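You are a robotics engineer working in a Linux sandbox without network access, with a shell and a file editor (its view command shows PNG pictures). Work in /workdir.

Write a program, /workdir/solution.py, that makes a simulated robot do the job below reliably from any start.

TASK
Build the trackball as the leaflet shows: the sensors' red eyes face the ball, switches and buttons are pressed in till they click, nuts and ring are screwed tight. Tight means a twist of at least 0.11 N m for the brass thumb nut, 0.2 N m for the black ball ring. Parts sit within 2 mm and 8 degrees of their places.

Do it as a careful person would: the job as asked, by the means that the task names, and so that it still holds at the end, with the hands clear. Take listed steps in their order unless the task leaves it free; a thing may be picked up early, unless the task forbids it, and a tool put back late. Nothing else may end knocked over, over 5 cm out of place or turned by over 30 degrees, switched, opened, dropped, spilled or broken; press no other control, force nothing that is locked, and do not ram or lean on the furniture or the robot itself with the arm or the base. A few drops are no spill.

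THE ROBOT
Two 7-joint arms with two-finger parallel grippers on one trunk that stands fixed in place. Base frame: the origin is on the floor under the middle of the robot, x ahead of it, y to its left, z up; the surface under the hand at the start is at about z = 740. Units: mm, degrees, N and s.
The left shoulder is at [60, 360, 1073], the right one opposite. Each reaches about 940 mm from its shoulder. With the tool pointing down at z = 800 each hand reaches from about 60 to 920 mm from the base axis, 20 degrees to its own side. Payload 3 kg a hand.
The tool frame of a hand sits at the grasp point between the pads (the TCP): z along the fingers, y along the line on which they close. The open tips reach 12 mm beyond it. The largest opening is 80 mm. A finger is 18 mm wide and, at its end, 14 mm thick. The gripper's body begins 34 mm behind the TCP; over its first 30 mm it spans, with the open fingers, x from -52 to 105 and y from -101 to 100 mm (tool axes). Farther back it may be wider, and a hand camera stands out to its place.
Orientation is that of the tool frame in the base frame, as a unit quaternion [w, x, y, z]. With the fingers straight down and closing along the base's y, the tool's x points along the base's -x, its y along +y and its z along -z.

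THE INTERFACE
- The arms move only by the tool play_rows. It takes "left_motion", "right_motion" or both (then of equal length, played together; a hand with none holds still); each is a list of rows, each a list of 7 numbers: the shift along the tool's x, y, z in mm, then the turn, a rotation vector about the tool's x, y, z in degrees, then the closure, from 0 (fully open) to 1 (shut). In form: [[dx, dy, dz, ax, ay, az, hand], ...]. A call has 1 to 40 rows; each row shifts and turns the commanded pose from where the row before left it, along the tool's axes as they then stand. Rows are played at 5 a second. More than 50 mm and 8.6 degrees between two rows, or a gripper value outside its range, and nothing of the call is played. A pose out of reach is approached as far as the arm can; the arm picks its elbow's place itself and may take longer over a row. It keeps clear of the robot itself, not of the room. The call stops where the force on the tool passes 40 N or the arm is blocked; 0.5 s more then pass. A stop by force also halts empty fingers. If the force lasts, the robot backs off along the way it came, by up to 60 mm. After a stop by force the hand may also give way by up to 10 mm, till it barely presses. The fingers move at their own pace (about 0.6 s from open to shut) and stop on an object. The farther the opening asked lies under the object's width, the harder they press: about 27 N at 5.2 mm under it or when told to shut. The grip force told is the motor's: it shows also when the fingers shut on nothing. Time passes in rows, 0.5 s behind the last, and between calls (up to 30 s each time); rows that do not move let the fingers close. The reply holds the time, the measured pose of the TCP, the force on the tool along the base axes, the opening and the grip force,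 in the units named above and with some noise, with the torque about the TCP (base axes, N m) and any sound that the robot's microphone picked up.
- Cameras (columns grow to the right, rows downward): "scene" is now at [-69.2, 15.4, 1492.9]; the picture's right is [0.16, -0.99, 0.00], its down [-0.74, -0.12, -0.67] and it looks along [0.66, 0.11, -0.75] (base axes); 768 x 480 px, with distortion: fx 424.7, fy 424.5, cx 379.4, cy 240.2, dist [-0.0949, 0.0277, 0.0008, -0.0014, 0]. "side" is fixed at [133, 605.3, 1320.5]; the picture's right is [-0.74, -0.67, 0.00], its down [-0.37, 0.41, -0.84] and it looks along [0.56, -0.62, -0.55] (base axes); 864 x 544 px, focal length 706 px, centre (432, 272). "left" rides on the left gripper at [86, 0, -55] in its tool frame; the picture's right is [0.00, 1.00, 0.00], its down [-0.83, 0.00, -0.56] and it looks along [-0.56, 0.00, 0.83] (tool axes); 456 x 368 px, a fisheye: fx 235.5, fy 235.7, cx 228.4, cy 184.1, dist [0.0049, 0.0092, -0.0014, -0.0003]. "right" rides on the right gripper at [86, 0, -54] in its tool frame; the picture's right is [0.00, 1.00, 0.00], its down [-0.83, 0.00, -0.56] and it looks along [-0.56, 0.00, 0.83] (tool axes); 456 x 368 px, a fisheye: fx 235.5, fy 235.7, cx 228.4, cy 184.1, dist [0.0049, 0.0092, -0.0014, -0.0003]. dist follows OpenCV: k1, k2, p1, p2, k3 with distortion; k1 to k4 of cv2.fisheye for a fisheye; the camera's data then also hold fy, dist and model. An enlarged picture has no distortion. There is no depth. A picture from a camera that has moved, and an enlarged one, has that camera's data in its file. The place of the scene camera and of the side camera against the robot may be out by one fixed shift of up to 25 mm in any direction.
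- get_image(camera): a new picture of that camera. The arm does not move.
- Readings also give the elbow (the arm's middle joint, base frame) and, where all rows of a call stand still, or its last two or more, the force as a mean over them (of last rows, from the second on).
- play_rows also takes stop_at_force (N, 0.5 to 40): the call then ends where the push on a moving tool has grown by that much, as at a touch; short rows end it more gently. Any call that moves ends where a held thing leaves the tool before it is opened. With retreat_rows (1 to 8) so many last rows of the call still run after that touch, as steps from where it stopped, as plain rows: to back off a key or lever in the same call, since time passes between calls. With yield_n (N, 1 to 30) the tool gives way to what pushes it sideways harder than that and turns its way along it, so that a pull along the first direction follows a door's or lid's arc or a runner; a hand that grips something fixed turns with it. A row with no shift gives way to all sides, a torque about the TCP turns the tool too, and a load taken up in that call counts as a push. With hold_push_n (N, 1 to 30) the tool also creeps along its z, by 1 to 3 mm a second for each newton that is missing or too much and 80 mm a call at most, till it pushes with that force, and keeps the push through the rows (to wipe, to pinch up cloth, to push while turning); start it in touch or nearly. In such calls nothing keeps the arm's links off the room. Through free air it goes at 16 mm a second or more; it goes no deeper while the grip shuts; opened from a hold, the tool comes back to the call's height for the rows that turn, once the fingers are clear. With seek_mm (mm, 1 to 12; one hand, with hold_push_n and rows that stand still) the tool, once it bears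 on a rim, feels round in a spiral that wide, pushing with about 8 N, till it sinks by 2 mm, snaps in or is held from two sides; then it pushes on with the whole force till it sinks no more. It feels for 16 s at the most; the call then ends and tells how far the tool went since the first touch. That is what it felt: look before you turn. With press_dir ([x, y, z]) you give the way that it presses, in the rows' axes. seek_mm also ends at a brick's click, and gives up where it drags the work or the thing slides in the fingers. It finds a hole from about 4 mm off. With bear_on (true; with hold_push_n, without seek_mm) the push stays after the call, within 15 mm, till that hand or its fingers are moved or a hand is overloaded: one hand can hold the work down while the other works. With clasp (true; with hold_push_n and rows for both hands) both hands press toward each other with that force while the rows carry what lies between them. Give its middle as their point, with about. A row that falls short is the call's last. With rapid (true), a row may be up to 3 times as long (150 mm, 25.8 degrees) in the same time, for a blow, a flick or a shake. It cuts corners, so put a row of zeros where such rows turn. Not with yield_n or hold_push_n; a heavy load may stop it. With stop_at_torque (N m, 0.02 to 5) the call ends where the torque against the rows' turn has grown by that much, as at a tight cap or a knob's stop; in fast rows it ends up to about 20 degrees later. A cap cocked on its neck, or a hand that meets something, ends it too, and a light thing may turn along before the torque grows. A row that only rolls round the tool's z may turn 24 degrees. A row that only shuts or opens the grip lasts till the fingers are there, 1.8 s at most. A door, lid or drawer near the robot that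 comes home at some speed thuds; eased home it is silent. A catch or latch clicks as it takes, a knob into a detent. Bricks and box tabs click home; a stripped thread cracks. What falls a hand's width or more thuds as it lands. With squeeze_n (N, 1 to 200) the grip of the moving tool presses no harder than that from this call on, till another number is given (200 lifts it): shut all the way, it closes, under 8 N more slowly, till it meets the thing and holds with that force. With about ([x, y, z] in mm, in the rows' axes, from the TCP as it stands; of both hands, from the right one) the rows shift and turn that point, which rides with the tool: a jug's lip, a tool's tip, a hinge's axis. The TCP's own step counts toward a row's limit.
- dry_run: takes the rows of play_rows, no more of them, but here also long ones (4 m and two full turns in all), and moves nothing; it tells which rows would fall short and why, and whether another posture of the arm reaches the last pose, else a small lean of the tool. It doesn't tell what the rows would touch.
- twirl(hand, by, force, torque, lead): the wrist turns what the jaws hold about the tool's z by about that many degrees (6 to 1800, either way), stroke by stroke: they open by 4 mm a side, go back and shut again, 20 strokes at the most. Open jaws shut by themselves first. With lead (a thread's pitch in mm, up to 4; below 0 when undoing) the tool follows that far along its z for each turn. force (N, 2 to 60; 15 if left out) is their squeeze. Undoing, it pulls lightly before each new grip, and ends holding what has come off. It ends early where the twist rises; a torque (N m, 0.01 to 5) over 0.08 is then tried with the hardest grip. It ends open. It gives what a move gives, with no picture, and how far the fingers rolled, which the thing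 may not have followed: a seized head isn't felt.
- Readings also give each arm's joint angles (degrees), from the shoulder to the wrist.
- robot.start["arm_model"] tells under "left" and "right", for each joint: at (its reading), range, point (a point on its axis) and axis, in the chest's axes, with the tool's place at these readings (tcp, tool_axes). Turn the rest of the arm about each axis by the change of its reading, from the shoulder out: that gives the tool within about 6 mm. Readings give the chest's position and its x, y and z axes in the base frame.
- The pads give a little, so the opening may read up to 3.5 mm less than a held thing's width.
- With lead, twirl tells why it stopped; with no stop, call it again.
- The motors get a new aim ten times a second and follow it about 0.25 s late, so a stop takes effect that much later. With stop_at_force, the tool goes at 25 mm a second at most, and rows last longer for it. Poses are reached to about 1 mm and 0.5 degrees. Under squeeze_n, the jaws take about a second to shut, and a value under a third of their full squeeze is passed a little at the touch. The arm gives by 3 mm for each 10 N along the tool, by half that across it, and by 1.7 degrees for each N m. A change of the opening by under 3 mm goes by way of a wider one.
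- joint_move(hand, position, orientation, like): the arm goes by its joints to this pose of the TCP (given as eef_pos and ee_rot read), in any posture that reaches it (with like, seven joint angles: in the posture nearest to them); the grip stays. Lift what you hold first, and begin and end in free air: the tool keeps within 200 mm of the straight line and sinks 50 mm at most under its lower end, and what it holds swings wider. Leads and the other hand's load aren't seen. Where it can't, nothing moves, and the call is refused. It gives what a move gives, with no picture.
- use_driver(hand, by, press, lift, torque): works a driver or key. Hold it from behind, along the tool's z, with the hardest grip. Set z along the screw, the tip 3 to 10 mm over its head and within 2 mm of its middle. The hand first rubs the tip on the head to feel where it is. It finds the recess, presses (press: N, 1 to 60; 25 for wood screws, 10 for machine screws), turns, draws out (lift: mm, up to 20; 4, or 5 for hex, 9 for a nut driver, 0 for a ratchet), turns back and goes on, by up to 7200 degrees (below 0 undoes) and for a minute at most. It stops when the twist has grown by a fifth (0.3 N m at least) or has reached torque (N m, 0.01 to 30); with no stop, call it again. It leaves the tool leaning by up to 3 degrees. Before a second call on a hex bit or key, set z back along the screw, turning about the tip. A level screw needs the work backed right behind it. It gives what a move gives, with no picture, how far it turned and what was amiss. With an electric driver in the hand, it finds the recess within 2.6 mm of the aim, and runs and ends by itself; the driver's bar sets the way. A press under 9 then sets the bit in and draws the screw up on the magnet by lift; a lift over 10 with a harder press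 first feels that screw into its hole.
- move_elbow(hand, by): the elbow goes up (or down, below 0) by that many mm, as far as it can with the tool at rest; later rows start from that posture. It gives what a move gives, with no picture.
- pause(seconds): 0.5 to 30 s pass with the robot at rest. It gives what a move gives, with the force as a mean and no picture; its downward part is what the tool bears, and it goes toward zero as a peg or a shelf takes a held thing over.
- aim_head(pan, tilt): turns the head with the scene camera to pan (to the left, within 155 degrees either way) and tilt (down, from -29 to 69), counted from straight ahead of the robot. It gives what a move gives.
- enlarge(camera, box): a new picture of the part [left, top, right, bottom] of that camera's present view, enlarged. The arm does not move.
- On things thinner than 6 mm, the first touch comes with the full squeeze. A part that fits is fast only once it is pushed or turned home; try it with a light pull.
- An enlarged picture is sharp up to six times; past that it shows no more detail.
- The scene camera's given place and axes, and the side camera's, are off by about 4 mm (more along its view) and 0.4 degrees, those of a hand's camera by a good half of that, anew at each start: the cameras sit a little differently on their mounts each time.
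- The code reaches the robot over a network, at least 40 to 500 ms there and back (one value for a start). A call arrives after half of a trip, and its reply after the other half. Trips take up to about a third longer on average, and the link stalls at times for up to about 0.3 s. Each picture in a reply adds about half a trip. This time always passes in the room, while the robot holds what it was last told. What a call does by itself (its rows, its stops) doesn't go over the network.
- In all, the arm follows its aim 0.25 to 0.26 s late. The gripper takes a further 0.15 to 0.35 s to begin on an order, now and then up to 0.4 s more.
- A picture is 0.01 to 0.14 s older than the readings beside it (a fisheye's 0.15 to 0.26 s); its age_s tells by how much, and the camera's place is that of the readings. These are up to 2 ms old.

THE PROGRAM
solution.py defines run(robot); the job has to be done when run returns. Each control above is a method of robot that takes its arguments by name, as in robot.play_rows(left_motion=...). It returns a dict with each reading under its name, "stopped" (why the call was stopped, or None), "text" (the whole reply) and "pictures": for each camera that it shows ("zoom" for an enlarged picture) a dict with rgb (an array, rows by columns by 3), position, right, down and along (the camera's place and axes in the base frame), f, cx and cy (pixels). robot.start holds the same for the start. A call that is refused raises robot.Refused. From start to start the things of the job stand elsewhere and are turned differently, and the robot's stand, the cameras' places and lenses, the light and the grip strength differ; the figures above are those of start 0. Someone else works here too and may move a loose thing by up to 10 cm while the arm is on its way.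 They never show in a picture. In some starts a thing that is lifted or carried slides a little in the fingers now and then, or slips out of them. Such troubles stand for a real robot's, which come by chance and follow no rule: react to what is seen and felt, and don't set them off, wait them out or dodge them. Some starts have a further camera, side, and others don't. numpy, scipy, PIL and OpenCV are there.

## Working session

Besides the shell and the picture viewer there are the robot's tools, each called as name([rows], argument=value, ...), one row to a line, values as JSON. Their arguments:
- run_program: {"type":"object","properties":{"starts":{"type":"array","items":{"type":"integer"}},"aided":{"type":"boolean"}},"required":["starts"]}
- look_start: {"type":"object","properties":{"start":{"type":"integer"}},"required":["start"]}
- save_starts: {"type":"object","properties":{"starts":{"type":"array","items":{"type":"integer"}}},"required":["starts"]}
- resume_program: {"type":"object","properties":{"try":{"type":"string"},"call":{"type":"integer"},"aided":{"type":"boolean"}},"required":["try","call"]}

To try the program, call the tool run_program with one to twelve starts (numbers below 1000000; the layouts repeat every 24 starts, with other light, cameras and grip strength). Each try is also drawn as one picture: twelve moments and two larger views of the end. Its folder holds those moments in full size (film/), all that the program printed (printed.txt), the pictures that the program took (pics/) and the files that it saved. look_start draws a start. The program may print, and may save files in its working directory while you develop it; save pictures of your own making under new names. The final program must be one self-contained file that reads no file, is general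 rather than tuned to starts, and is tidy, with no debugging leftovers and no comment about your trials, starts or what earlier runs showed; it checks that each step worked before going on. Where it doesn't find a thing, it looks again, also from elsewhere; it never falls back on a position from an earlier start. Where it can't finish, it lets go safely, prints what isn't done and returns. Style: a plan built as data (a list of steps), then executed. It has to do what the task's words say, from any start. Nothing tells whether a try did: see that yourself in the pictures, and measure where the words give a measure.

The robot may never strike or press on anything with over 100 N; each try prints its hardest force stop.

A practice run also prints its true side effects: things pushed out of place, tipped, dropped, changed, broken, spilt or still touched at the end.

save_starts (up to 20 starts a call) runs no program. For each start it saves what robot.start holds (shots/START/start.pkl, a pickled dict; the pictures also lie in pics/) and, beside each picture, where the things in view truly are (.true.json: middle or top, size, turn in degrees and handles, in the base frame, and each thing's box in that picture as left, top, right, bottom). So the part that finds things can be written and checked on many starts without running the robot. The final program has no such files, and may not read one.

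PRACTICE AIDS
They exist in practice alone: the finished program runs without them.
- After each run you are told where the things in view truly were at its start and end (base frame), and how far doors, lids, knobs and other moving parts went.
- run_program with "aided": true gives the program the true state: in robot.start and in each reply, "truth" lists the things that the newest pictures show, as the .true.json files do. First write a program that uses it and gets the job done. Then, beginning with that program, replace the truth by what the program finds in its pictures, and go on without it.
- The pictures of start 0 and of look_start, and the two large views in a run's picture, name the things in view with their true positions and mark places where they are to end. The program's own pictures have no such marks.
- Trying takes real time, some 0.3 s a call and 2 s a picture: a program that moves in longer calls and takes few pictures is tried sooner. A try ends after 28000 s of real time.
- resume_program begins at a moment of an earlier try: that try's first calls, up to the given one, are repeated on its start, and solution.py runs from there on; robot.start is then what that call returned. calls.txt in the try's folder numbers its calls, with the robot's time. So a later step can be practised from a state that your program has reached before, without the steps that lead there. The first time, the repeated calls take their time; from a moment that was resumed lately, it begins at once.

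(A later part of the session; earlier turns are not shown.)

View /tmp/m.png

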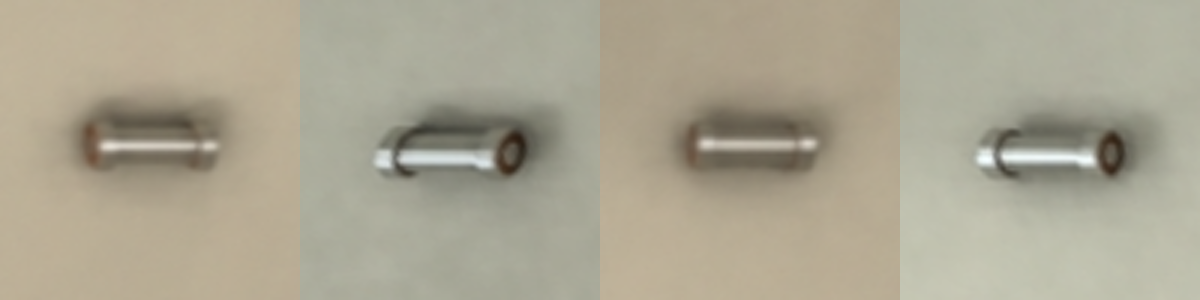

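```bash
cd /workdir/dev; wc -l src/*; cat src/a_geom.py src/b_models.py
```

```text
  180 src/a_geom.py
  183 src/b_models.py
  251 src/c_vision.py
  160 src/d_hand.py
  224 src/e_bench.py
  158 src/f_planner.py
  432 src/g_assembler.py
   31 src/h_plan.py
   71 src/z_dev.py
 1690 total
"""Builds the trackball with two arms, guided by the cameras on the hands.

Units are mm, degrees, N and N m; a pose is a 4 x 4 matrix. The file reads from the bottom up:
PLAN lists the steps of the leaflet, Assembler carries them out, Planner chooses grips and paths,
Bench keeps track of where things are, Hand drives one arm, and the functions at the top measure
poses by fitting the outlines of simple solid models to pictures.
"""
import copy
from collections import Counter
from dataclasses import dataclass
from functools import lru_cache
from itertools import chain

import cv2
import numpy as np
from numpy.linalg import inv, norm
from scipy.spatial import ConvexHull
from scipy.spatial.transform import Rotation


# ---------------------------------------------------------------- frames

X, Y, Z = np.eye(3)


def frame(rotation=np.eye(3), origin=(0, 0, 0)):
    pose = np.eye(4)
    pose[:3, :3], pose[:3, 3] = rotation, origin
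    return pose


def shift(x=0, y=0, z=0):
    return frame(origin=(x, y, z))


def turn(axis, degrees=1):
    return frame(cv2.Rodrigues(np.radians(np.asarray(axis, float) * degrees))[0])


def about(point, motion):
    """The motion, carried out about a point instead of the origin."""
    return shift(*point) @ motion @ shift(*-point)


def moved(pose, points):
    return points @ np.swapaxes(pose[..., :3, :3], -1, -2) + pose[..., None, :3, 3]


def rotation_vector(pose):
    return Rotation.from_matrix(pose[..., :3, :3]).as_rotvec(degrees=True)


def angle(a, b):
    return np.degrees(np.arctan2(norm(np.cross(a, b), axis=-1), np.sum(a * b, -1)))


def swing(a, b):
    """The shortest turn that takes direction a to direction b."""
    return turn(unit(np.cross(a, b)), angle(a, b))


def heading(vector):
    return np.degrees(np.arctan2(vector[..., 1], vector[..., 0]))


def unit(vector):
    return vector / max(norm(vector), 1e-9)


def wrap(degrees):
    return (degrees + 180) % 360 - 180


def spins(step, span=360):
    return [turn(Z, a) for a in np.arange(0, span, step)]


# ---------------------------------------------------------------- solid models

def box(x0, x1, y0, y1, z0, z1):
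    return np.array([(x, y, z) for x in (x0, x1) for y in (y0, y1) for z in (z0, z1)], float)


def lathe(*profile, sides=24):
    a = np.arange(sides) * 2 * np.pi / sides
    return np.vstack([np.c_[r * np.cos(a), r * np.sin(a), np.full(sides, z)] for r, z in profile])


def disc(radius, z, x=0, y=0):
    return lathe((radius, z - 0.1), (radius, z), sides=32 if radius > 10 else 16) + (x, y, 0)


def sphere(radius, count=300):
    z = np.linspace(-1, 1, count)
    a = np.arange(count) * np.pi * (3 - np.sqrt(5))
    return radius * np.c_[np.sqrt(1 - z * z) * np.cos(a), np.sqrt(1 - z * z) * np.sin(a), z]


def slab(half_x, half_y, radius, z0, z1):
    corners = lathe((radius, z0), (radius, z1), sides=16 if radius > 2 else 4)
    spread = box(radius - half_x, half_x - radius, radius - half_y, half_y - radius, 0, 0)[::2]
    points = (corners[:, None] + spread).reshape(-1, 3)
    return points[ConvexHull(points).vertices]


# How a solid differs from what lies round it: weights on log R, G and B, of which the best counts.
LIGHT, DARK = (0.4, 0.4, 0.2), (-0.2, -0.6, -0.2)
TONES = {
    "light": [LIGHT, (1, 0, 0), (1, 0, 0)],
    "groove": [LIGHT, (1, 0, 0), (1, 0, 0)],
    "raised": [LIGHT] * 3,
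    "dark": [DARK] * 3,
    "hole": [DARK] * 3,
    "gap": [(-1.5, 2, -0.5), LIGHT, LIGHT],
    "green": [(-1.2, 1.2, 0)] * 3,
    "blue": [(-0.3, -0.7, 1)] * 3,
    "teal": [(-1, 0.2, 0.8)] * 3,
    "red": [(1, -0.7, -0.3)] * 3,
    "yellow": [(0.7, 0.3, -1)] * 3,
    "grey": [(1, -1.4, 0.4), (0.16, 0.16, 0.08), (-0.16, -0.16, -0.08)],
    "black": [(1.5, -2, 0.5), DARK, DARK],
    "white": [LIGHT, (0.8, 0.8, 0.4), (1, -1.4, 0.4)],
    "unseen": [(0, 0, 0)] * 3,
}


class Shape:
    """Convex solids, each given as its corner points and a tone."""

    def __init__(self, solids):
        faces = [np.unique(ConvexHull(points).equations.round(4), axis=0) for points, _ in solids]
        self.points = np.vstack([points for points, _ in solids])
        self.planes = np.vstack(faces)
        self.point_counts = [len(points) for points, _ in solids]
        self.plane_counts = [len(planes) for planes in faces]
        self.tones = [tone for _, tone in solids]
        self.up = Z

    def at(self, pose):
        other = copy.copy(self)
        normals = self.planes[:, :3] @ pose[:3, :3].T
        other.planes = np.c_[normals, self.planes[:, 3] - normals @ pose[:3, 3]]
        other.points, other.up = moved(pose, self.points), pose[:3, :3] @ self.up
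        return other

    def plus(self, others):
        total = copy.copy(self)
        for other in others:
            total.points = np.vstack([total.points, other.points])
            total.planes = np.vstack([total.planes, other.planes])
            total.point_counts = total.point_counts + other.point_counts
            total.plane_counts = total.plane_counts + other.plane_counts
            total.tones = total.tones + other.tones
        return total

    def solids(self):
        """The corner points and the planes of each solid."""
        return zip(np.split(self.points, np.cumsum(self.point_counts)[:-1]),
                   np.split(self.planes, np.cumsum(self.plane_counts)[:-1]))

    def skin(self, spacing):
        """Points spread over the surface."""
        found = [self.points]
        for points, planes in self.solids():
            lines = [np.linspace(a, b, int((b - a) / spacing) + 2) for a, b in zip(points.min(0), points.max(0))]
            cloud = np.stack(np.meshgrid(*lines), -1).reshape(-1, 3)
            outside = (cloud @ planes[:, :3].T + planes[:, 3]).max(1)
            found.append(cloud[(outside < 0.1) & (outside > -0.6 * spacing)])
        return np.vstack(found)

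    def first_hit(self, origin, rays):
        """For each ray the solid that it meets first (-1 for none) and how far along."""
        slope = (self.planes[:, :3] @ rays.T).astype(np.float32) + 1e-12
        reach = -(self.planes[:, :3] @ origin + self.planes[:, 3]).astype(np.float32)[:, None] / slope
        starts = np.cumsum([0] + self.plane_counts[:-1])
        enter = np.maximum.reduceat(np.where(slope < 0, reach, 0), starts)
        leave = np.minimum.reduceat(np.where(slope > 0, reach, np.inf), starts)
        enter[enter >= leave] = np.inf
        distance = enter.min(0)
        return np.where(np.isfinite(distance), enter.argmin(0), -1), distance


def gripper(opening, inner=None):
    """The gripper in its tool frame, fingers first. With inner, the pads fill the way that they close."""
    near = (opening if inner is None else inner) / 2 + 0.1
    half, fingers = opening / 2, []
    tip = [(x * side, z) for x, z in ((8.6, -5.6), (8.6, 8.1), (7.55, 10.55), (5.1, 11.6)) for side in (1, -1)]
    arm = ((8.1, -5.6), (15.8, -5.6), (17.3, -25), (29.4, -25), (17.3, -35), (29.4, -35))
    for side in (1, -1):
        fingers += [(np.array([(x, side * y, z) for x, z in tip for y in (near, half + 9.6)]), "dark"),
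                    (np.array([(x, side * (half + y), z) for x, z in tip for y in (9.6, 14.4)]), "unseen"),
                    (np.array([(x, side * (half + y), z) for y, z in arm for x in (8.6, -8.6)]), "unseen")]
    return Shape(fingers)


PALM = Shape([(box(-24, 24, -101, 101, -100, -35), "unseen")])
HAND_BODY = PALM.plus([Shape([
    (box(-52, -24, -17, 17, -82, -44), "unseen"),
    (np.array([(x, y, z) for x, z in ((24, -50), (87, -46), (105, -72), (24, -95)) for y in (-14, 14)]), "unseen"),
    (lathe((50, -100), (60, -260), sides=12), "unseen")])])


def roller_cradles(height, tone):
    walls = [box(-9.9, 9.9, 17.6, 18.9, 0, height), box(7.65, 9.9, 11.5, 18.9, 0, height),
             box(-9.9, -7.65, 11.5, 18.9, 0, height), box(-9.9, 9.9, 11.5, 18.9, 0, 3.2)]
    return Shape([(wall * (1, side, 1), tone) for wall in walls for side in (1, -1)])


def wheel_fork(height, tone):
    return Shape([(box(-5.4, 5.4, 6 * side, 14 * side, 0, height), tone) for side in (1, -1)])


def round_ball(bearing, radius):
    """A frame on the chassis at this bearing and distance from the ball's axis, its x pointing outward."""
    return shift(26) @ turn(Z, bearing) @ shift(radius)


# The chassis, from the middle of its plate's top, with x toward the ball.
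PLATE_HEIGHT = 12.4
STUDS = [(-67, 0), (66, 38), (66, -38)]
SOCKETS = [(-34, 30), (-34, -30)]
POST = Shape([(lathe((4.5, 0), (4.5, 22), sides=16), "dark"),
              (lathe((2.5, 22), (2.5, 31.5), (1.5, 32.5), sides=12), "grey")])
CHASSIS = Shape([(slab(78.7, 50.7, 9.2, -9.6, 0), "dark"), (slab(22, 45, 2, 0, 0.3) + (-32, 0, 0), "green")]).plus(
    [Shape([(box(-7.3, 7.3, -12.25, 12.25, 0, 5.8), "raised")]).at(shift(*place)) for place in SOCKETS]
    + [Shape([(box(-6.45, 6.45, -11.35, 11.35, 0, 8.7), "raised")]).at(round_ball(a, 36.9)) for a in (60, -60)]
    + [roller_cradles(11.4, "raised").at(round_ball(a, 20.5)) for a in (0, 120, 240)]
    + [wheel_fork(20.2, "raised").at(shift(-34))]
    + [POST.at(shift(*place)) for place in STUDS])

# The work board, from the point on its mat under the wheel's holder.
TABLE_HEIGHT, MAT_THICKNESS = 740, 7
ON_ITS_SIDE = turn(X, 90)
RACKS = {"roller": [shift(x, 0, 11.8) @ ON_ITS_SIDE for x in (-68, -116, -164)],
         "wheel": [shift(0, 0, 15.8) @ ON_ITS_SIDE]}
HOLDERS = Shape([(slab(42, 18, 5, 0, 9.6) + (-95, 87, 0), "dark"), (slab(20, 20, 5, 0, 7.7) + (1, 87, 0), "dark")]).plus(
    [roller_cradles(10.6, "dark").at(shift(rack[0, 3])) for rack in RACKS["roller"]] + [wheel_fork(19.4, "dark")])
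MAT = Shape([(slab(250, 280, 8, -MAT_THICKNESS, 0) + (40, -118, 0), "green")])
RIMS = Shape([(box(-205, 285, y - 3.5, y + 3.5, 0, 4.5), "unseen") for y in (158.5, -394.5)])
LEAFLET = Shape([(np.array([(x, y, z) for x, z in ((93, 0), (237, 260), (290, 260), (290, 0)) for y in (-330, 94)]),
                  "unseen")])
BOARD = HOLDERS.plus([MAT, RIMS, LEAFLET])


# ---------------------------------------------------------------- the parts

DOWN = turn(Y, 180)
HALF_TURNS = [np.eye(4), turn(Z, 180), turn(X, 180), turn(Y, 180)]


def tilts(step, most):
    """Turns that point z evenly in all directions up to this far from upright."""
    counts = {a: max(1, round(360 * np.sin(np.radians(a)) / step)) for a in np.arange(0, most + 1, step)}
    return [spin @ turn(X, a) for a, count in counts.items() for spin in spins(360 / count)]


@dataclass(frozen=True, eq=False)
class Grip:
    pose: np.ndarray       # the tool's axes at the point of the part that lies between the pads
    width: float
    depth: float = 8       # how far beyond the TCP that point lies
    fitting: bool = True   # whether the part can be fitted in this grip
    lean: float = 180      # how far the tool may swing about the line on which it closes
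    cost: float = 0


@dataclass(frozen=True, eq=False)
class Kind:
    """A kind of part. Its frame lies in its middle, or in the top of the cover."""
    name: str
    count: int
    shape: Shape
    grips: list
    attitudes: list    # the orientations to try when looking for it
    rests: list        # its directions that may point up when it is set down, the fitted one first
    same: list         # turns that make no difference
    colour: tuple = () # if it has a clear one: the range of hue, the least saturation and brightness
    is_round: bool = True

    @property
    def radius(self):
        return norm(self.shape.points, axis=1).max()

    def tilt(self, pose):
        """How far the part is from the attitude in which it is fitted."""
        return 0 if self.name == "ball" else abs(angle(pose[:3, 2], Z) - angle(self.rests[0], Z))

    def squared(self, pose):
        """The same pose, with a round part rolled so that its y points as high as it can."""
        if self.name == "ball":
            return shift(*pose[:3, 3])
        return pose @ turn(Z, heading(pose[2]) - 90) if self.is_round else pose

    def nearest(self, seat, pose):
        """Of all poses in which the part sits in a seat, the one nearest to this pose."""
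        if self.name == "ball":
            return frame(pose[:3, :3], seat[:3, 3])
        twins = [seat @ twin for twin in self.same]
        if self.is_round:
            twins = [frame((swing(pose[:3, 2], twin[:3, 2]) @ pose)[:3, :3], seat[:3, 3]) for twin in twins]
        return min(twins, key=lambda twin: norm(rotation_vector(inv(twin) @ pose)))


def block_grips(height, across_x, across_y):
    square = [Grip(shift(z=z) @ turn(Z, yaw) @ DOWN, width, fitting=z > 0, cost=cost)
              for z in (height, -2) for yaw, width, cost in ((90, across_x, 0), (0, across_y, 12))]
    width = lambda yaw: across_x * abs(np.sin(np.radians(yaw))) + across_y * np.cos(np.radians(yaw))
    return square + [Grip(turn(Z, yaw) @ DOWN, width(yaw), fitting=False, cost=40) for yaw in (-60, -30, 30, 60)]


UPRIGHT = [np.eye(4)]
BLOCK_RESTS = [Z, X, -X, Y, -Y, -Z]
BLOCK_ATTITUDES = ([spin @ rest for rest in (np.eye(4), turn(X, 90), turn(Y, 90)) for spin in spins(10, 180)]
                   + [tilt @ spin for tilt in tilts(22.5, 90)[1:] for spin in spins(22.5, 180)])

ROLLER = Kind(
    "roller", 3,
    Shape([(lathe((5, -11.2), (5, 11.2)), "grey")]
          + [(lathe((6.7, 11.2), (7, 11.5), (7, 15.6), (6.7, 15.9)) * (1, 1, end), "grey") for end in (1, -1)]
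          + [(disc(5.85, 16) * (1, 1, end), "red") for end in (1, -1)]),
    [Grip(turn(X, 90) @ turn(Z, 90), 10, 7, lean=0)],
    [spin @ ON_ITS_SIDE for spin in spins(10, 180)] + tilts(15, 75), [Y], HALF_TURNS[::2])
WHEEL = Kind(
    "wheel", 1,
    Shape([(lathe((13, -4.5), (14, -3.5), (14, 3.5), (13, 4.5), sides=32), "grey"),
           (lathe((2.5, -10.8), (2.5, 10.8), sides=12), "grey"), (disc(9.5, 4.6), "white"), (disc(9.5, -4.5), "white")]),
    [Grip(shift(y=10) @ turn(X, 90), 9, lean=0), Grip(turn(X, 90) @ turn(Z, 90), 28, fitting=False)],
    ROLLER.attitudes, [Y], HALF_TURNS[::2])
SENSOR = Kind(
    "sensor", 2,
    Shape([(slab(8.9, 3.9, 0.35, -10.1, 10.1), "blue"),
           (np.array([(x, y, z) for x, y in ((-4, 2.6), (4, 2.6), (0, -3)) for z in (10.1, 10.2)]), "light"),
           (moved(shift(0, -3.9, 3.6) @ turn(X, 90), lathe((3.8, 0), (3.8, 0.45), sides=16)), "red")]),
    block_grips(7.5, 18, 8), BLOCK_ATTITUDES, BLOCK_RESTS, UPRIGHT, (203, 250, 0.36, 40), is_round=False)
SWITCH = Kind(
    "switch", 2,
    Shape([(slab(9.8, 4.8, 0.3, -7.2, 7.1), "teal"), (box(-2.4, 2.4, -1.4, 1.4, 7.1, 8.6), "light"),
           (box(-7, 7, -3, 3, -8.5, -7.2), "unseen")]),
    block_grips(3, 20, 10), BLOCK_ATTITUDES, BLOCK_RESTS, HALF_TURNS[:2], (172, 200, 0.42, 115), is_round=False)
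COVER = Kind(
    "cover", 1,
    Shape([(slab(79.1, 51.1, 9.1, -23.4, 0), "white"), (lathe((24.5, 0), (24.5, 3.3), sides=32) + (26, 0, 0), "unseen"),
           (disc(22.7, 3.4, 26), "hole"), (box(-48.45, -19.55, -6, 6, 0, 0.1), "hole"),
           (box(-72, 72, -44, 44, -25.5, -23.4), "unseen")]
          + [(disc(2.95, 0.1, *place), "hole") for place in STUDS]
          + [(disc(12.15, 0.1, *place), "hole") for place in SOCKETS]),
    [Grip(shift(26, y, -3) @ DOWN, 30, lean=12) for y in (35.8, -35.8)], spins(5), [Z], UPRIGHT, is_round=False)
NUT = Kind(
    "nut", 3,
    Shape([(lathe((5.8, -9.1), (5.8, -3)), "yellow"), (lathe((5.8, -3), (8.9, -0.9), (8.9, 7.9), (5.2, 9)), "yellow")]),
    [Grip(shift(z=3.5) @ DOWN, 17.8)], tilts(15, 180), [Z, Y, -Z], UPRIGHT, (25, 85, 0.22, 35))
BALL = Kind(
    "ball", 1, Shape([(sphere(21.85), "yellow")]), [Grip(DOWN, 44, 6)], UPRIGHT, [Z], UPRIGHT, (25, 70, 0.45, 90))
RING = Kind(
    "ring", 1,
    Shape([(lathe((29.4, -5), (29.4, 3.2), sides=48), "black"), (disc(20.8, 3.3), "gap")]),
    [Grip(DOWN, 58.5, 8.2, lean=36)], tilts(12, 36), [Z], UPRIGHT)
BUTTON = Kind(
    "button", 2,
    Shape([(lathe((10, -8.7), (11.65, -7), (11.65, -1.5)), "red"),
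           (lathe((13.55, -1.5), (13.85, -1.2), (13.85, 7.25), (12.5, 8.8), sides=32), "red"), (disc(10.2, 8.9), "groove")]),
    [Grip(shift(z=3.5) @ DOWN, 27.8)], tilts(15, 180), [Z, Y, -Z], UPRIGHT, (-20, 18, 0.4, 70))
KINDS = [COVER, BALL, RING, BUTTON, SENSOR, SWITCH, NUT, WHEEL, ROLLER]
```

```bash
cd /workdir/dev; cat src/c_vision.py src/d_hand.py
```

```text
# ---------------------------------------------------------------- measuring in pictures

class View:
    """A picture without distortion, with its camera's pose and the gripper that blocks part of it."""

    def __init__(self, rgb, pose, focal, centre, blockers=()):
        self.rgb, self.pose, self.focal, self.centre = rgb, pose, focal, np.asarray(centre, float)
        self.blockers = list(blockers)
        self.origin = pose[:3, 3]
        self.size = np.array(rgb.shape[1::-1])
        self.smooth = cv2.GaussianBlur(rgb.astype(np.float32), (0, 0), 0.8) + 20

    def local(self, points):
        return (points - self.origin) @ self.pose[:3, :3]

    def project(self, points):
        local = self.local(points)
        return self.focal * local[..., :2] / np.maximum(local[..., 2:], 1) + self.centre

    def rays(self, pixels):
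        return np.c_[(pixels - self.centre) / self.focal, np.ones(len(pixels))] @ self.pose[:3, :3].T

    def at_height(self, pixels, z):
        rays = self.rays(pixels)
        return self.origin + rays * (z - self.origin[2]) / rays[:, 2:]

    def scale(self, points):
        """Pixels per mm at these points."""
        return self.focal / np.maximum(self.local(points)[..., 2], 1)

    def shows(self, pixels, border=4):
        return np.all((pixels > border) & (pixels < self.size - 1 - border), -1)

    def sample(self, pixels):
        pixels = pixels.astype(np.float32)
        return cv2.remap(self.smooth, pixels[..., 0], pixels[..., 1], cv2.INTER_LINEAR,
                         borderMode=cv2.BORDER_REPLICATE)

    def matrix(self):
        """From directions in the base frame to homogeneous pixels."""
        return np.vstack([np.c_[self.focal * np.eye(2), self.centre], Z]) @ self.pose[:3, :3].T

    def silhouette(self, shapes, grown=0):
        """The pixels that these shapes cover, grown by some pixels."""
        mask = np.zeros(self.rgb.shape[:2], np.uint8)
        for shape in shapes:
            for points, _ in shape.solids():
                cv2.fillConvexPoly(mask, cv2.convexHull(self.project(points).astype(np.int32)), 1)
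        return cv2.dilate(mask, np.ones((2 * grown + 1,) * 2)) > 0


def mosaic(tiles):
    """Joins pictures taken from one place into one that looks straight down. Returns it and its valid pixels."""
    origin, zoom = tiles[0].origin, 1.2
    rgb, valid = np.zeros((840, 1100, 3), np.float32), np.zeros((840, 1100), bool)
    layout = (frame((turn(Z, 90) @ DOWN)[:3, :3], origin), zoom * (origin[2] - TABLE_HEIGHT),
              (550, zoom * (980 - origin[0])), tiles[0].blockers)
    blank = View(rgb, *layout)
    for tile in tiles:
        layers = np.dstack([tile.rgb, ~tile.silhouette(tile.blockers, 8)]).astype(np.float32)
        layers = cv2.warpPerspective(layers, blank.matrix() @ inv(tile.matrix()), blank.size)
        shown = layers[..., 3] > 0.99
        shared = shown & valid
        gain = np.median((rgb[shared] + 1) / (layers[shared][:, :3] + 1)) if shared.any() else 1
        rgb[shown & ~valid] = gain * layers[shown & ~valid][:, :3]
        valid |= shown
    rgb[~valid] = np.median(rgb[valid], axis=0)
    return View(rgb, *layout), valid


def blobs(mask, radius):
    """The pixels at which a mask has spots of about this radius, each with a score of up to 1."""
    inner, outer = (cv2.GaussianBlur(mask.astype(np.float32), (0, 0), k * radius) for k in (0.45, 1.3))
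    score = (inner - 1.6 * outer) / 0.5
    peaks = (score > 0.2) & (score == cv2.dilate(score, np.ones((int(radius) | 1,) * 2)))
    return np.argwhere(peaks)[:, ::-1], score[peaks]


def outline(view, shape, scenery, spacing, clipped=True):
    """Points on the visible outlines of a shape's solids, with their normals in the picture and tones."""
    points, normals, owners = [], [], []
    for index, (solid, _) in enumerate(shape.solids()):
        if shape.tones[index] == "unseen" or view.local(solid)[:, 2].min() < 10:
            continue
        pixels = view.project(solid)
        ring = cv2.convexHull(pixels.astype(np.float32), returnPoints=False)[:, 0]
        ring = np.append(ring, ring[0])
        sides = np.diff(pixels[ring], axis=0)
        lengths = np.hypot(*sides.T) + 1e-9
        ends = np.cumsum(lengths)
        along = np.arange(spacing / 2, ends[-1], spacing)
        side = np.searchsorted(ends, along)
        rest = ((ends[side] - along) / lengths[side])[:, None]
        points.append(solid[ring[side]] * rest + solid[ring[side + 1]] * (1 - rest))
        normals.append(sides[side, ::-1] * (1, -1) / lengths[side, None])
        owners.append(np.full(len(side), index))
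    if not points:
        return np.zeros((0, 3)), np.zeros((0, 2)), np.zeros(0, str)
    points, normals, owners = np.vstack(points), np.vstack(normals), np.concatenate(owners)
    if clipped:
        keep = view.shows(view.project(points))
        points, normals, owners = points[keep], normals[keep], owners[keep]
    pixels, scale = view.project(points), view.scale(points)
    everything = shape.plus(scenery)
    tones = np.array(everything.tones + ["nothing"])
    inner, _ = everything.first_hit(view.origin, view.rays(pixels - normals * 0.1 * scale[:, None]))
    outer, depth = everything.first_hit(view.origin, view.rays(pixels + normals * (1 + scale[:, None] / 3)))
    drop = depth - view.focal / scale
    keep = (inner == owners) & (tones[outer] != tones[owners]) & (drop > np.where(tones[owners] == "raised", 2, -4))
    wall = np.sum((view.project(points - shape.up) - pixels) * normals, 1) < -0.1 * scale
    keep &= ~(wall & np.isin(tones[owners], ("hole", "gap")))
    return points[keep], normals[keep], tones[owners[keep]]


def find_edges(view, pixels, normals, tones, reach):
    """How far along each normal the matching edge lies, in pixels, and whether there is one."""
    steps = np.arange(-np.ceil(reach) - 3, np.ceil(reach) + 3.5)
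    line = pixels[:, None] + steps[:, None] * normals[:, None]
    across = 1.5 * normals[:, None, ::-1] * (1, -1)
    colours = (view.sample(line - across) + view.sample(line) + view.sample(line + across)) / 3
    weights = np.array([TONES[tone] for tone in tones], np.float32).transpose(0, 2, 1)
    drop = (np.log(colours[:, 1:-3] / colours[:, 3:-1]) @ weights).max(2)
    here = drop[:, 1:-1]
    peaks = np.where((here >= drop[:, :-2]) & (here > drop[:, 2:]), here, 0)
    best = np.argmax(peaks * np.exp(-0.8 * (steps[3:-3] / reach) ** 2), 1)
    near = colours[np.arange(len(best))[:, None], best[:, None] + np.arange(7)]
    slope = (((near[:, :-2] - near[:, 2:]) / near[:, 3:4]) @ weights).max(2).clip(1e-4) ** 3
    offset = steps[3:-3][best] + slope @ np.arange(-2, 3) / slope.sum(1)
    return offset, peaks[np.arange(len(best)), best] > 0.05


@dataclass
class Fit:
    pose: np.ndarray
    matched: int
    total: int

    @property
    def quality(self):
        return self.matched / (self.total + 4)

    @property
    def merit(self):
        return self.matched - 0.55 * self.total


def refine(views, shape, pose, doubt, reaches, scenery=(), axes=np.eye(3), spacing=7):
    """Moves a pose till the shape's outlines lie on the edges in the views.

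    doubt holds how far the pose may be out: three shifts and three turns, along the given axes.
    reaches holds, for each round, how far in mm an edge is looked for. Besides the pose, the fit
    allows for outlines that look a little fat, and for a small drift of all views but the last.
    """
    drifts = np.repeat([0.003 * norm(view.origin - pose[:3, 3]) for view in views[:-1]] + [0.01], 2)
    stiffness = np.diag(1 / np.square([*doubt[:3], *np.radians(doubt[3:]), 0.08, *drifts]))
    state = np.zeros(len(stiffness))
    matched = total = 0
    for reach in reaches:
        placed, seen, total = shape.at(pose), [], 0
        for index, view in enumerate(views):
            points, normals, tones = outline(view, placed, [*view.blockers, *scenery], spacing)
            total += len(points)
            if len(points):
                slack = np.zeros((len(points), len(state) - 6))
                slack[:, 0], slack[:, 1 + 2 * index:3 + 2 * index] = 1, normals
                scale = np.median(view.scale(points))
                pixels = view.project(points) + normals * scale * (slack @ state[6:])[:, None]
                offset, found = find_edges(view, pixels, normals, tones, max(reach * scale, 2.5))
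                edges = pixels + offset[:, None] * normals
                seen.append((view, scale, *(a[found] for a in (moved(inv(pose), points), normals, edges, slack))))
        for softness in (0.5, 0.3, 0.2):
            matrix, vector, matched = stiffness.copy(), -stiffness @ state, 0
            for view, scale, local, normals, edges, slack in seen:
                points = moved(pose, local)
                pixels = view.project(points)
                misfit = np.sum((edges - pixels) * normals, 1) / view.scale(points) - slack @ state[6:]
                inward = -np.sum(normals * (pixels - view.centre), 1) / view.focal
                push = np.c_[normals, inward] @ view.pose[:3, :3].T
                slopes = np.c_[push @ axes, np.cross(points - pose[:3, 3], push) @ axes, slack]
                trust = 1 / (1 + (misfit / max(softness * reach, 0.15, 0.5 / scale)) ** 2) ** 2
                trust *= min(scale, 6) ** 2 * 40 / (len(points) + 20)
                matrix += (slopes.T * trust) @ slopes
                vector += (slopes.T * trust) @ misfit
                matched += np.sum(abs(misfit) < 0.2 + 0.8 / scale)
            step = np.linalg.solve(matrix, vector)
            state += step
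            pose = shift(*axes @ step[:3]) @ about(pose[:3, 3], turn(axes @ np.degrees(step[3:6]))) @ pose
    return Fit(pose, int(matched), total)


def grid(centre, spans, step):
    lines = [c + step * np.arange(-(span // step), span // step + 1) for c, span in zip(centre, spans)]
    return np.stack(np.meshgrid(*lines), -1).reshape(-1, 3)


def edge_maps(view, zoom, corner, size):
    """A function that tells, for a tone and one of 16 directions, where a shrunk picture has such edges."""
    small = cv2.resize(view.smooth, None, fx=zoom, fy=zoom, interpolation=cv2.INTER_AREA)
    small = cv2.warpAffine(small, np.c_[np.eye(2), -corner], tuple(size), borderMode=cv2.BORDER_REPLICATE)
    slopes = np.stack([cv2.Sobel(np.log(small), cv2.CV_32F, dx, 1 - dx, scale=0.25) for dx in (1, 0)])

    @lru_cache(maxsize=None)
    def edge_map(tone, direction):
        dx, dy = slopes @ np.array(sorted(set(TONES[tone])), np.float32).T
        strength = np.hypot(dx, dy) + 1e-6
        cosine = -(dx * np.cos(direction * np.pi / 8) + dy * np.sin(direction * np.pi / 8)) / strength
        response = (cosine.clip(0) ** 6 * np.tanh(strength / 0.25)).max(2).astype(np.float32)
        return (response + cv2.dilate(response, np.ones((3, 3)))) / 2

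    return edge_map


def search(views, shape, turns, centres, step, overhead=False):
    """For each of these orientations of a shape its likeliest centre, as poses, the best first."""
    radius, anchor = norm(shape.points, axis=1).max(), centres.mean(0)
    scores = np.zeros((len(turns), len(centres)), np.float32)
    for view in views:
        if overhead:
            anchor[:2] = view.origin[:2]
        zoom = 1 / (view.scale(anchor) * step)
        spacing = min(radius / 9, 2 * step) * view.scale(anchor)
        margin = int(2 * radius / step) + 4
        spots = np.round((view.project(centres) + 0.5) * zoom - 0.5).astype(int)
        low = spots.min(0)
        columns, rows = np.ptp(spots, axis=0) + 1
        edge_map = edge_maps(view, zoom, low - margin, np.array([columns, rows]) + 2 * margin)
        for score, rotation in zip(scores, turns):
            points, normals, tones = outline(view, shape.at(shift(*anchor) @ rotation), [], spacing, False)
            points, normals, tones = (a[tones != "groove"] for a in (points, normals, tones))
            offsets = np.round((view.project(points) - view.project(anchor)) * zoom).astype(int) + margin
            directions = np.round(heading(normals) / 22.5).astype(int) % 16
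            votes = np.zeros((rows, columns), np.float32)
            for (x, y), tone, direction in zip(offsets.clip(0, 2 * margin), tones, directions):
                votes += edge_map(tone, direction)[y:y + rows, x:x + columns]
            score += votes[spots[:, 1] - low[1], spots[:, 0] - low[0]] / (len(points) + 4)
    return [shift(*centres[scores[i].argmax()]) @ turns[i] for i in np.argsort(-scores.max(1))]


def recognise(views, kind, guess, span, scenery=()):
    """The best pose of a part of this kind within span of a guess, whichever way it lies."""
    step = max(1.3, kind.radius / 30, 1.2 / max(view.scale(guess) for view in views))
    fit_from = lambda pose, reaches: refine(views, kind.shape, pose, (5, 5, 5, 12, 12, 12), reaches, scenery)
    poses = search(views, kind.shape, kind.attitudes, grid(guess, (span, span, 10), step), step)
    poses = poses[:3] + [pose for pose in poses[3:] if kind.tilt(pose) < 35][:1] + [
        pose for pose in poses[3:] if 35 < kind.tilt(pose) < 100][:1]
    best = max((fit_from(pose, (2 * step, 1.5 * step, step, 0.6)) for pose in poses), key=lambda fit: fit.merit)
    if kind.attitudes is BLOCK_ATTITUDES:
        best = max((fit_from(best.pose @ flip, (1.2, 0.6)) for flip in HALF_TURNS), key=lambda fit: fit.merit)
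    return best


# ---------------------------------------------------------------- one arm

class Setback(Exception):
    """Something did not go as planned; the message tells what was seen or felt."""


def tool_yaw(pose):
    upright = pose @ DOWN
    return np.degrees(np.arctan2(upright[..., 1, 0] - upright[..., 0, 1], upright[..., 0, 0] + upright[..., 1, 1]))


def tool_tilt(pose):
    return angle(pose[..., :3, 2], -Z)


class Hand:
    """An arm with its gripper and the camera on it."""
    WINDING = 150    # how far the wrist is wound either way from the middle of its range

    def __init__(self, robot, side):
        self.robot, self.side = robot, side
        self.sign = 1 if side == "left" else -1
        self.shoulder = np.array([60, 360 * self.sign, 1073])
        self.reply, self.lens = robot.start, robot.start["pictures"][side]
        axes = Rotation.from_matrix(np.c_[self.lens["right"], self.lens["down"], self.lens["along"]])
        self.mount = inv(self.pose) @ frame(axes.as_matrix(), self.lens["position"])
        self.calibrated = self.clicked = False
        self.aim, self.opening = self.pose, self.width
        self.load = self.hold = None    # the thing in the fingers and its pose in the tool frame

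    @property
    def pose(self):
        w, *vector = self.reply[f"{self.side}_ee_rot"]
        return frame(Rotation.from_quat([*vector, w]).as_matrix(), self.reply[f"{self.side}_eef_pos"])

    @property
    def width(self):
        return float(np.clip(self.reply[f"{self.side}_width"], 0, 80))

    def middle_yaw(self, pose):
        return heading(pose[..., :3, 3] - self.shoulder) - 45 * self.sign

    def winding(self, pose):
        return wrap(tool_yaw(pose) - self.middle_yaw(pose))

    def posture(self, pose):
        """The distance from shoulder to wrist and, with the elbow up, how far the wrist is bent down."""
        along = pose[..., :3, 2]
        outward = (pose[..., :3, 3] - self.shoulder) * (1, 1, 0)
        outward /= norm(outward, axis=-1, keepdims=True)
        lean = np.arctan2(np.sum(along * outward, -1), -along[..., 2])
        wrist = (pose[..., :3, 3] - 207 * along - self.shoulder
                 - 88 * (np.cos(lean)[..., None] * outward + np.sin(lean)[..., None] * Z))
        stretch = norm(wrist, axis=-1)
        inner = np.arccos(((393 ** 2 + stretch ** 2 - 327 ** 2) / (2 * 393 * stretch)).clip(-1, 1))
        return stretch, 78 + np.degrees(np.arcsin(wrist[..., 2] / stretch) - inner - lean)

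    def reaches(self, pose):
        """Whether the pose is within the arm's range, short of where the other hand waits."""
        stretch, bend = self.posture(pose)
        return ((stretch > 260) & (stretch < 705) & (bend > -20) & (abs(self.winding(pose)) <= self.WINDING)
                & (pose[..., 1, 3] * self.sign > -200))

    def swivel(self):
        """How far the elbow has swung to a side, in mm."""
        across = unit(np.cross(Z, (self.pose @ shift(z=-207))[:3, 3] - self.shoulder))
        return abs((self.reply[f"{self.side}_elbow"] - self.shoulder) @ across)

    def raise_elbow(self):
        if self.swivel() > 130:
            self.reply = self.robot.move_elbow(hand=self.side, by=150)
            self.aim = self.pose

    def path(self, start, end, step=40, sweep=7):
        """The poses from start to end, with the wrist going round the way that its range allows."""
        a, b = (np.r_[pose[:3, 3], rotation_vector(swing(-Z, pose[:3, 2])), self.middle_yaw(pose) + self.winding(pose)]
                for pose in (start, end))
        count = int(max(norm((b - a)[:3]) / step, norm((b - a)[3:]) / sweep)) + 1
        return [shift(*v[:3]) @ turn(v[3:6]) @ turn(Z, v[6]) @ DOWN for v in np.linspace(a, b, count + 1)[1:]]

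    def rows(self, poses):
        changes = inv([self.aim, *poses[:-1]]) @ poses
        return np.c_[changes[:, :3, 3], rotation_vector(changes), np.full(len(poses), 1 - self.opening / 80)].tolist()

    def play(self, rows, aim, **options):
        """Plays rows that lead to an aim. Returns why they were stopped, if they were."""
        try:
            for first in range(0, len(rows), 40):
                self.reply = self.robot.play_rows(**{f"{self.side}_motion": rows[first:first + 40]}, **options)
                self.clicked |= "snap" in self.reply["text"]
                if self.reply["stopped"]:
                    break
        except self.robot.Refused as refusal:
            self.aim = self.pose
            raise Setback(f"a move was refused: {refusal}")
        miss = inv(aim) @ self.pose
        far = self.reply["stopped"] or max(*abs(miss[:3, 3]), *abs(rotation_vector(miss))) > 1.2
        self.aim = self.pose if far else aim @ shift(*0.3 * miss[:3, 3]) @ turn(rotation_vector(miss), 0.3)
        return self.reply["stopped"]

    def move(self, *goals, step=40, rest=0, **options):
        poses = [pose for start, end in zip([self.aim, *goals], goals) for pose in self.path(start, end, step)]
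        return self.play(self.rows(poses + poses[-1:] * rest), goals[-1], **options)

    def go(self, *goals, **options):
        """A move on which nothing should be met."""
        for way in (goals, goals[-1:]):
            stop = self.move(*way, **options)
            if stop:
                raise Setback(f"the {self.side} hand was stopped: {stop}")
            miss = inv(goals[-1]) @ self.pose
            if max(norm(miss[:3, 3]), norm(rotation_vector(miss))) < 3:
                return
        raise Setback(f"the {self.side} hand fell short of its aim")

    def lift(self, height, **options):
        self.go(shift(z=min(height, 6)) @ self.aim, shift(z=min(height, 16)) @ self.aim, shift(z=height) @ self.aim,
                **options)

    def roll(self, degrees, rate=22.5, **options):
        """Turns about the tool's z, clockwise from above."""
        count = int(abs(degrees) / rate) + 1
        rows = [[0, 0, 0, 0, 0, float(degrees / count), 1 - self.opening / 80]] * count
        return self.play(rows, self.aim @ turn(Z, degrees), **options)

    def set_fingers(self, opening, squeeze=200):
        self.opening = float(min(opening, 80))
        self.play([[0, 0, 0, 0, 0, 0, 1 - self.opening / 80]], self.aim, squeeze_n=squeeze)

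    def let_go(self, slack):
        self.load = self.hold = None
        self.set_fingers(self.width + slack)

    def can_get_to(self, goals):
        """Asks the robot whether the arm can follow a way, which the simple test of range can't tell for a steep lean."""
        poses = [pose for start, end in zip([self.aim, *goals], goals) for pose in self.path(start, end, 80, 20)]
        reply = self.robot.dry_run(**{f"{self.side}_motion": self.rows(poses)[:40]})
        return "fall short" not in reply["text"]

    def look(self, point, radius):
        """An enlarged picture of what lies within a radius of a point."""
        camera, lens = self.pose @ self.mount, self.lens
        local, size = (point - camera[:3, 3]) @ camera[:3, :3], np.array(lens["rgb"].shape[1::-1])
        half = np.clip(lens["f"] * np.arctan(radius / norm(local)), 40, 130) * size / size[0]
        middle = (lens["cx"], lens["cy"]) + lens["f"] * np.radians(angle(local, Z)) * unit(local[:2])
        middle = middle.clip(half, size - half)
        corners = [int(value) for value in (*middle - half, *middle + half)]
        picture = self.robot.enlarge(camera=self.side, box=corners)["pictures"]["zoom"]
        blockers = [gripper(self.width).plus([PALM]).at(self.pose)]
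        return View(picture["rgb"], camera, picture["f"], (picture["cx"] - 0.5, picture["cy"] - 0.5), blockers)

    def calibrate(self):
        """Finds how the camera truly sits, from where it sees its own open fingers."""
        seen, mount = self.look(self.pose[:3, 3], 57), self.mount
        fit = refine([View(seen.rgb, mount, seen.focal, seen.centre)], gripper(self.width).at(inv(mount)), mount,
                     (2.5, 2.5, 5, 0.15, 0.15, 0.2), (6, 4, 3, 2, 1, 0.6, 0.6), axes=mount[:3, :3], spacing=4)
        if fit.quality > 0.6:
            self.mount, self.calibrated = mount @ inv(fit.pose) @ mount, True
```

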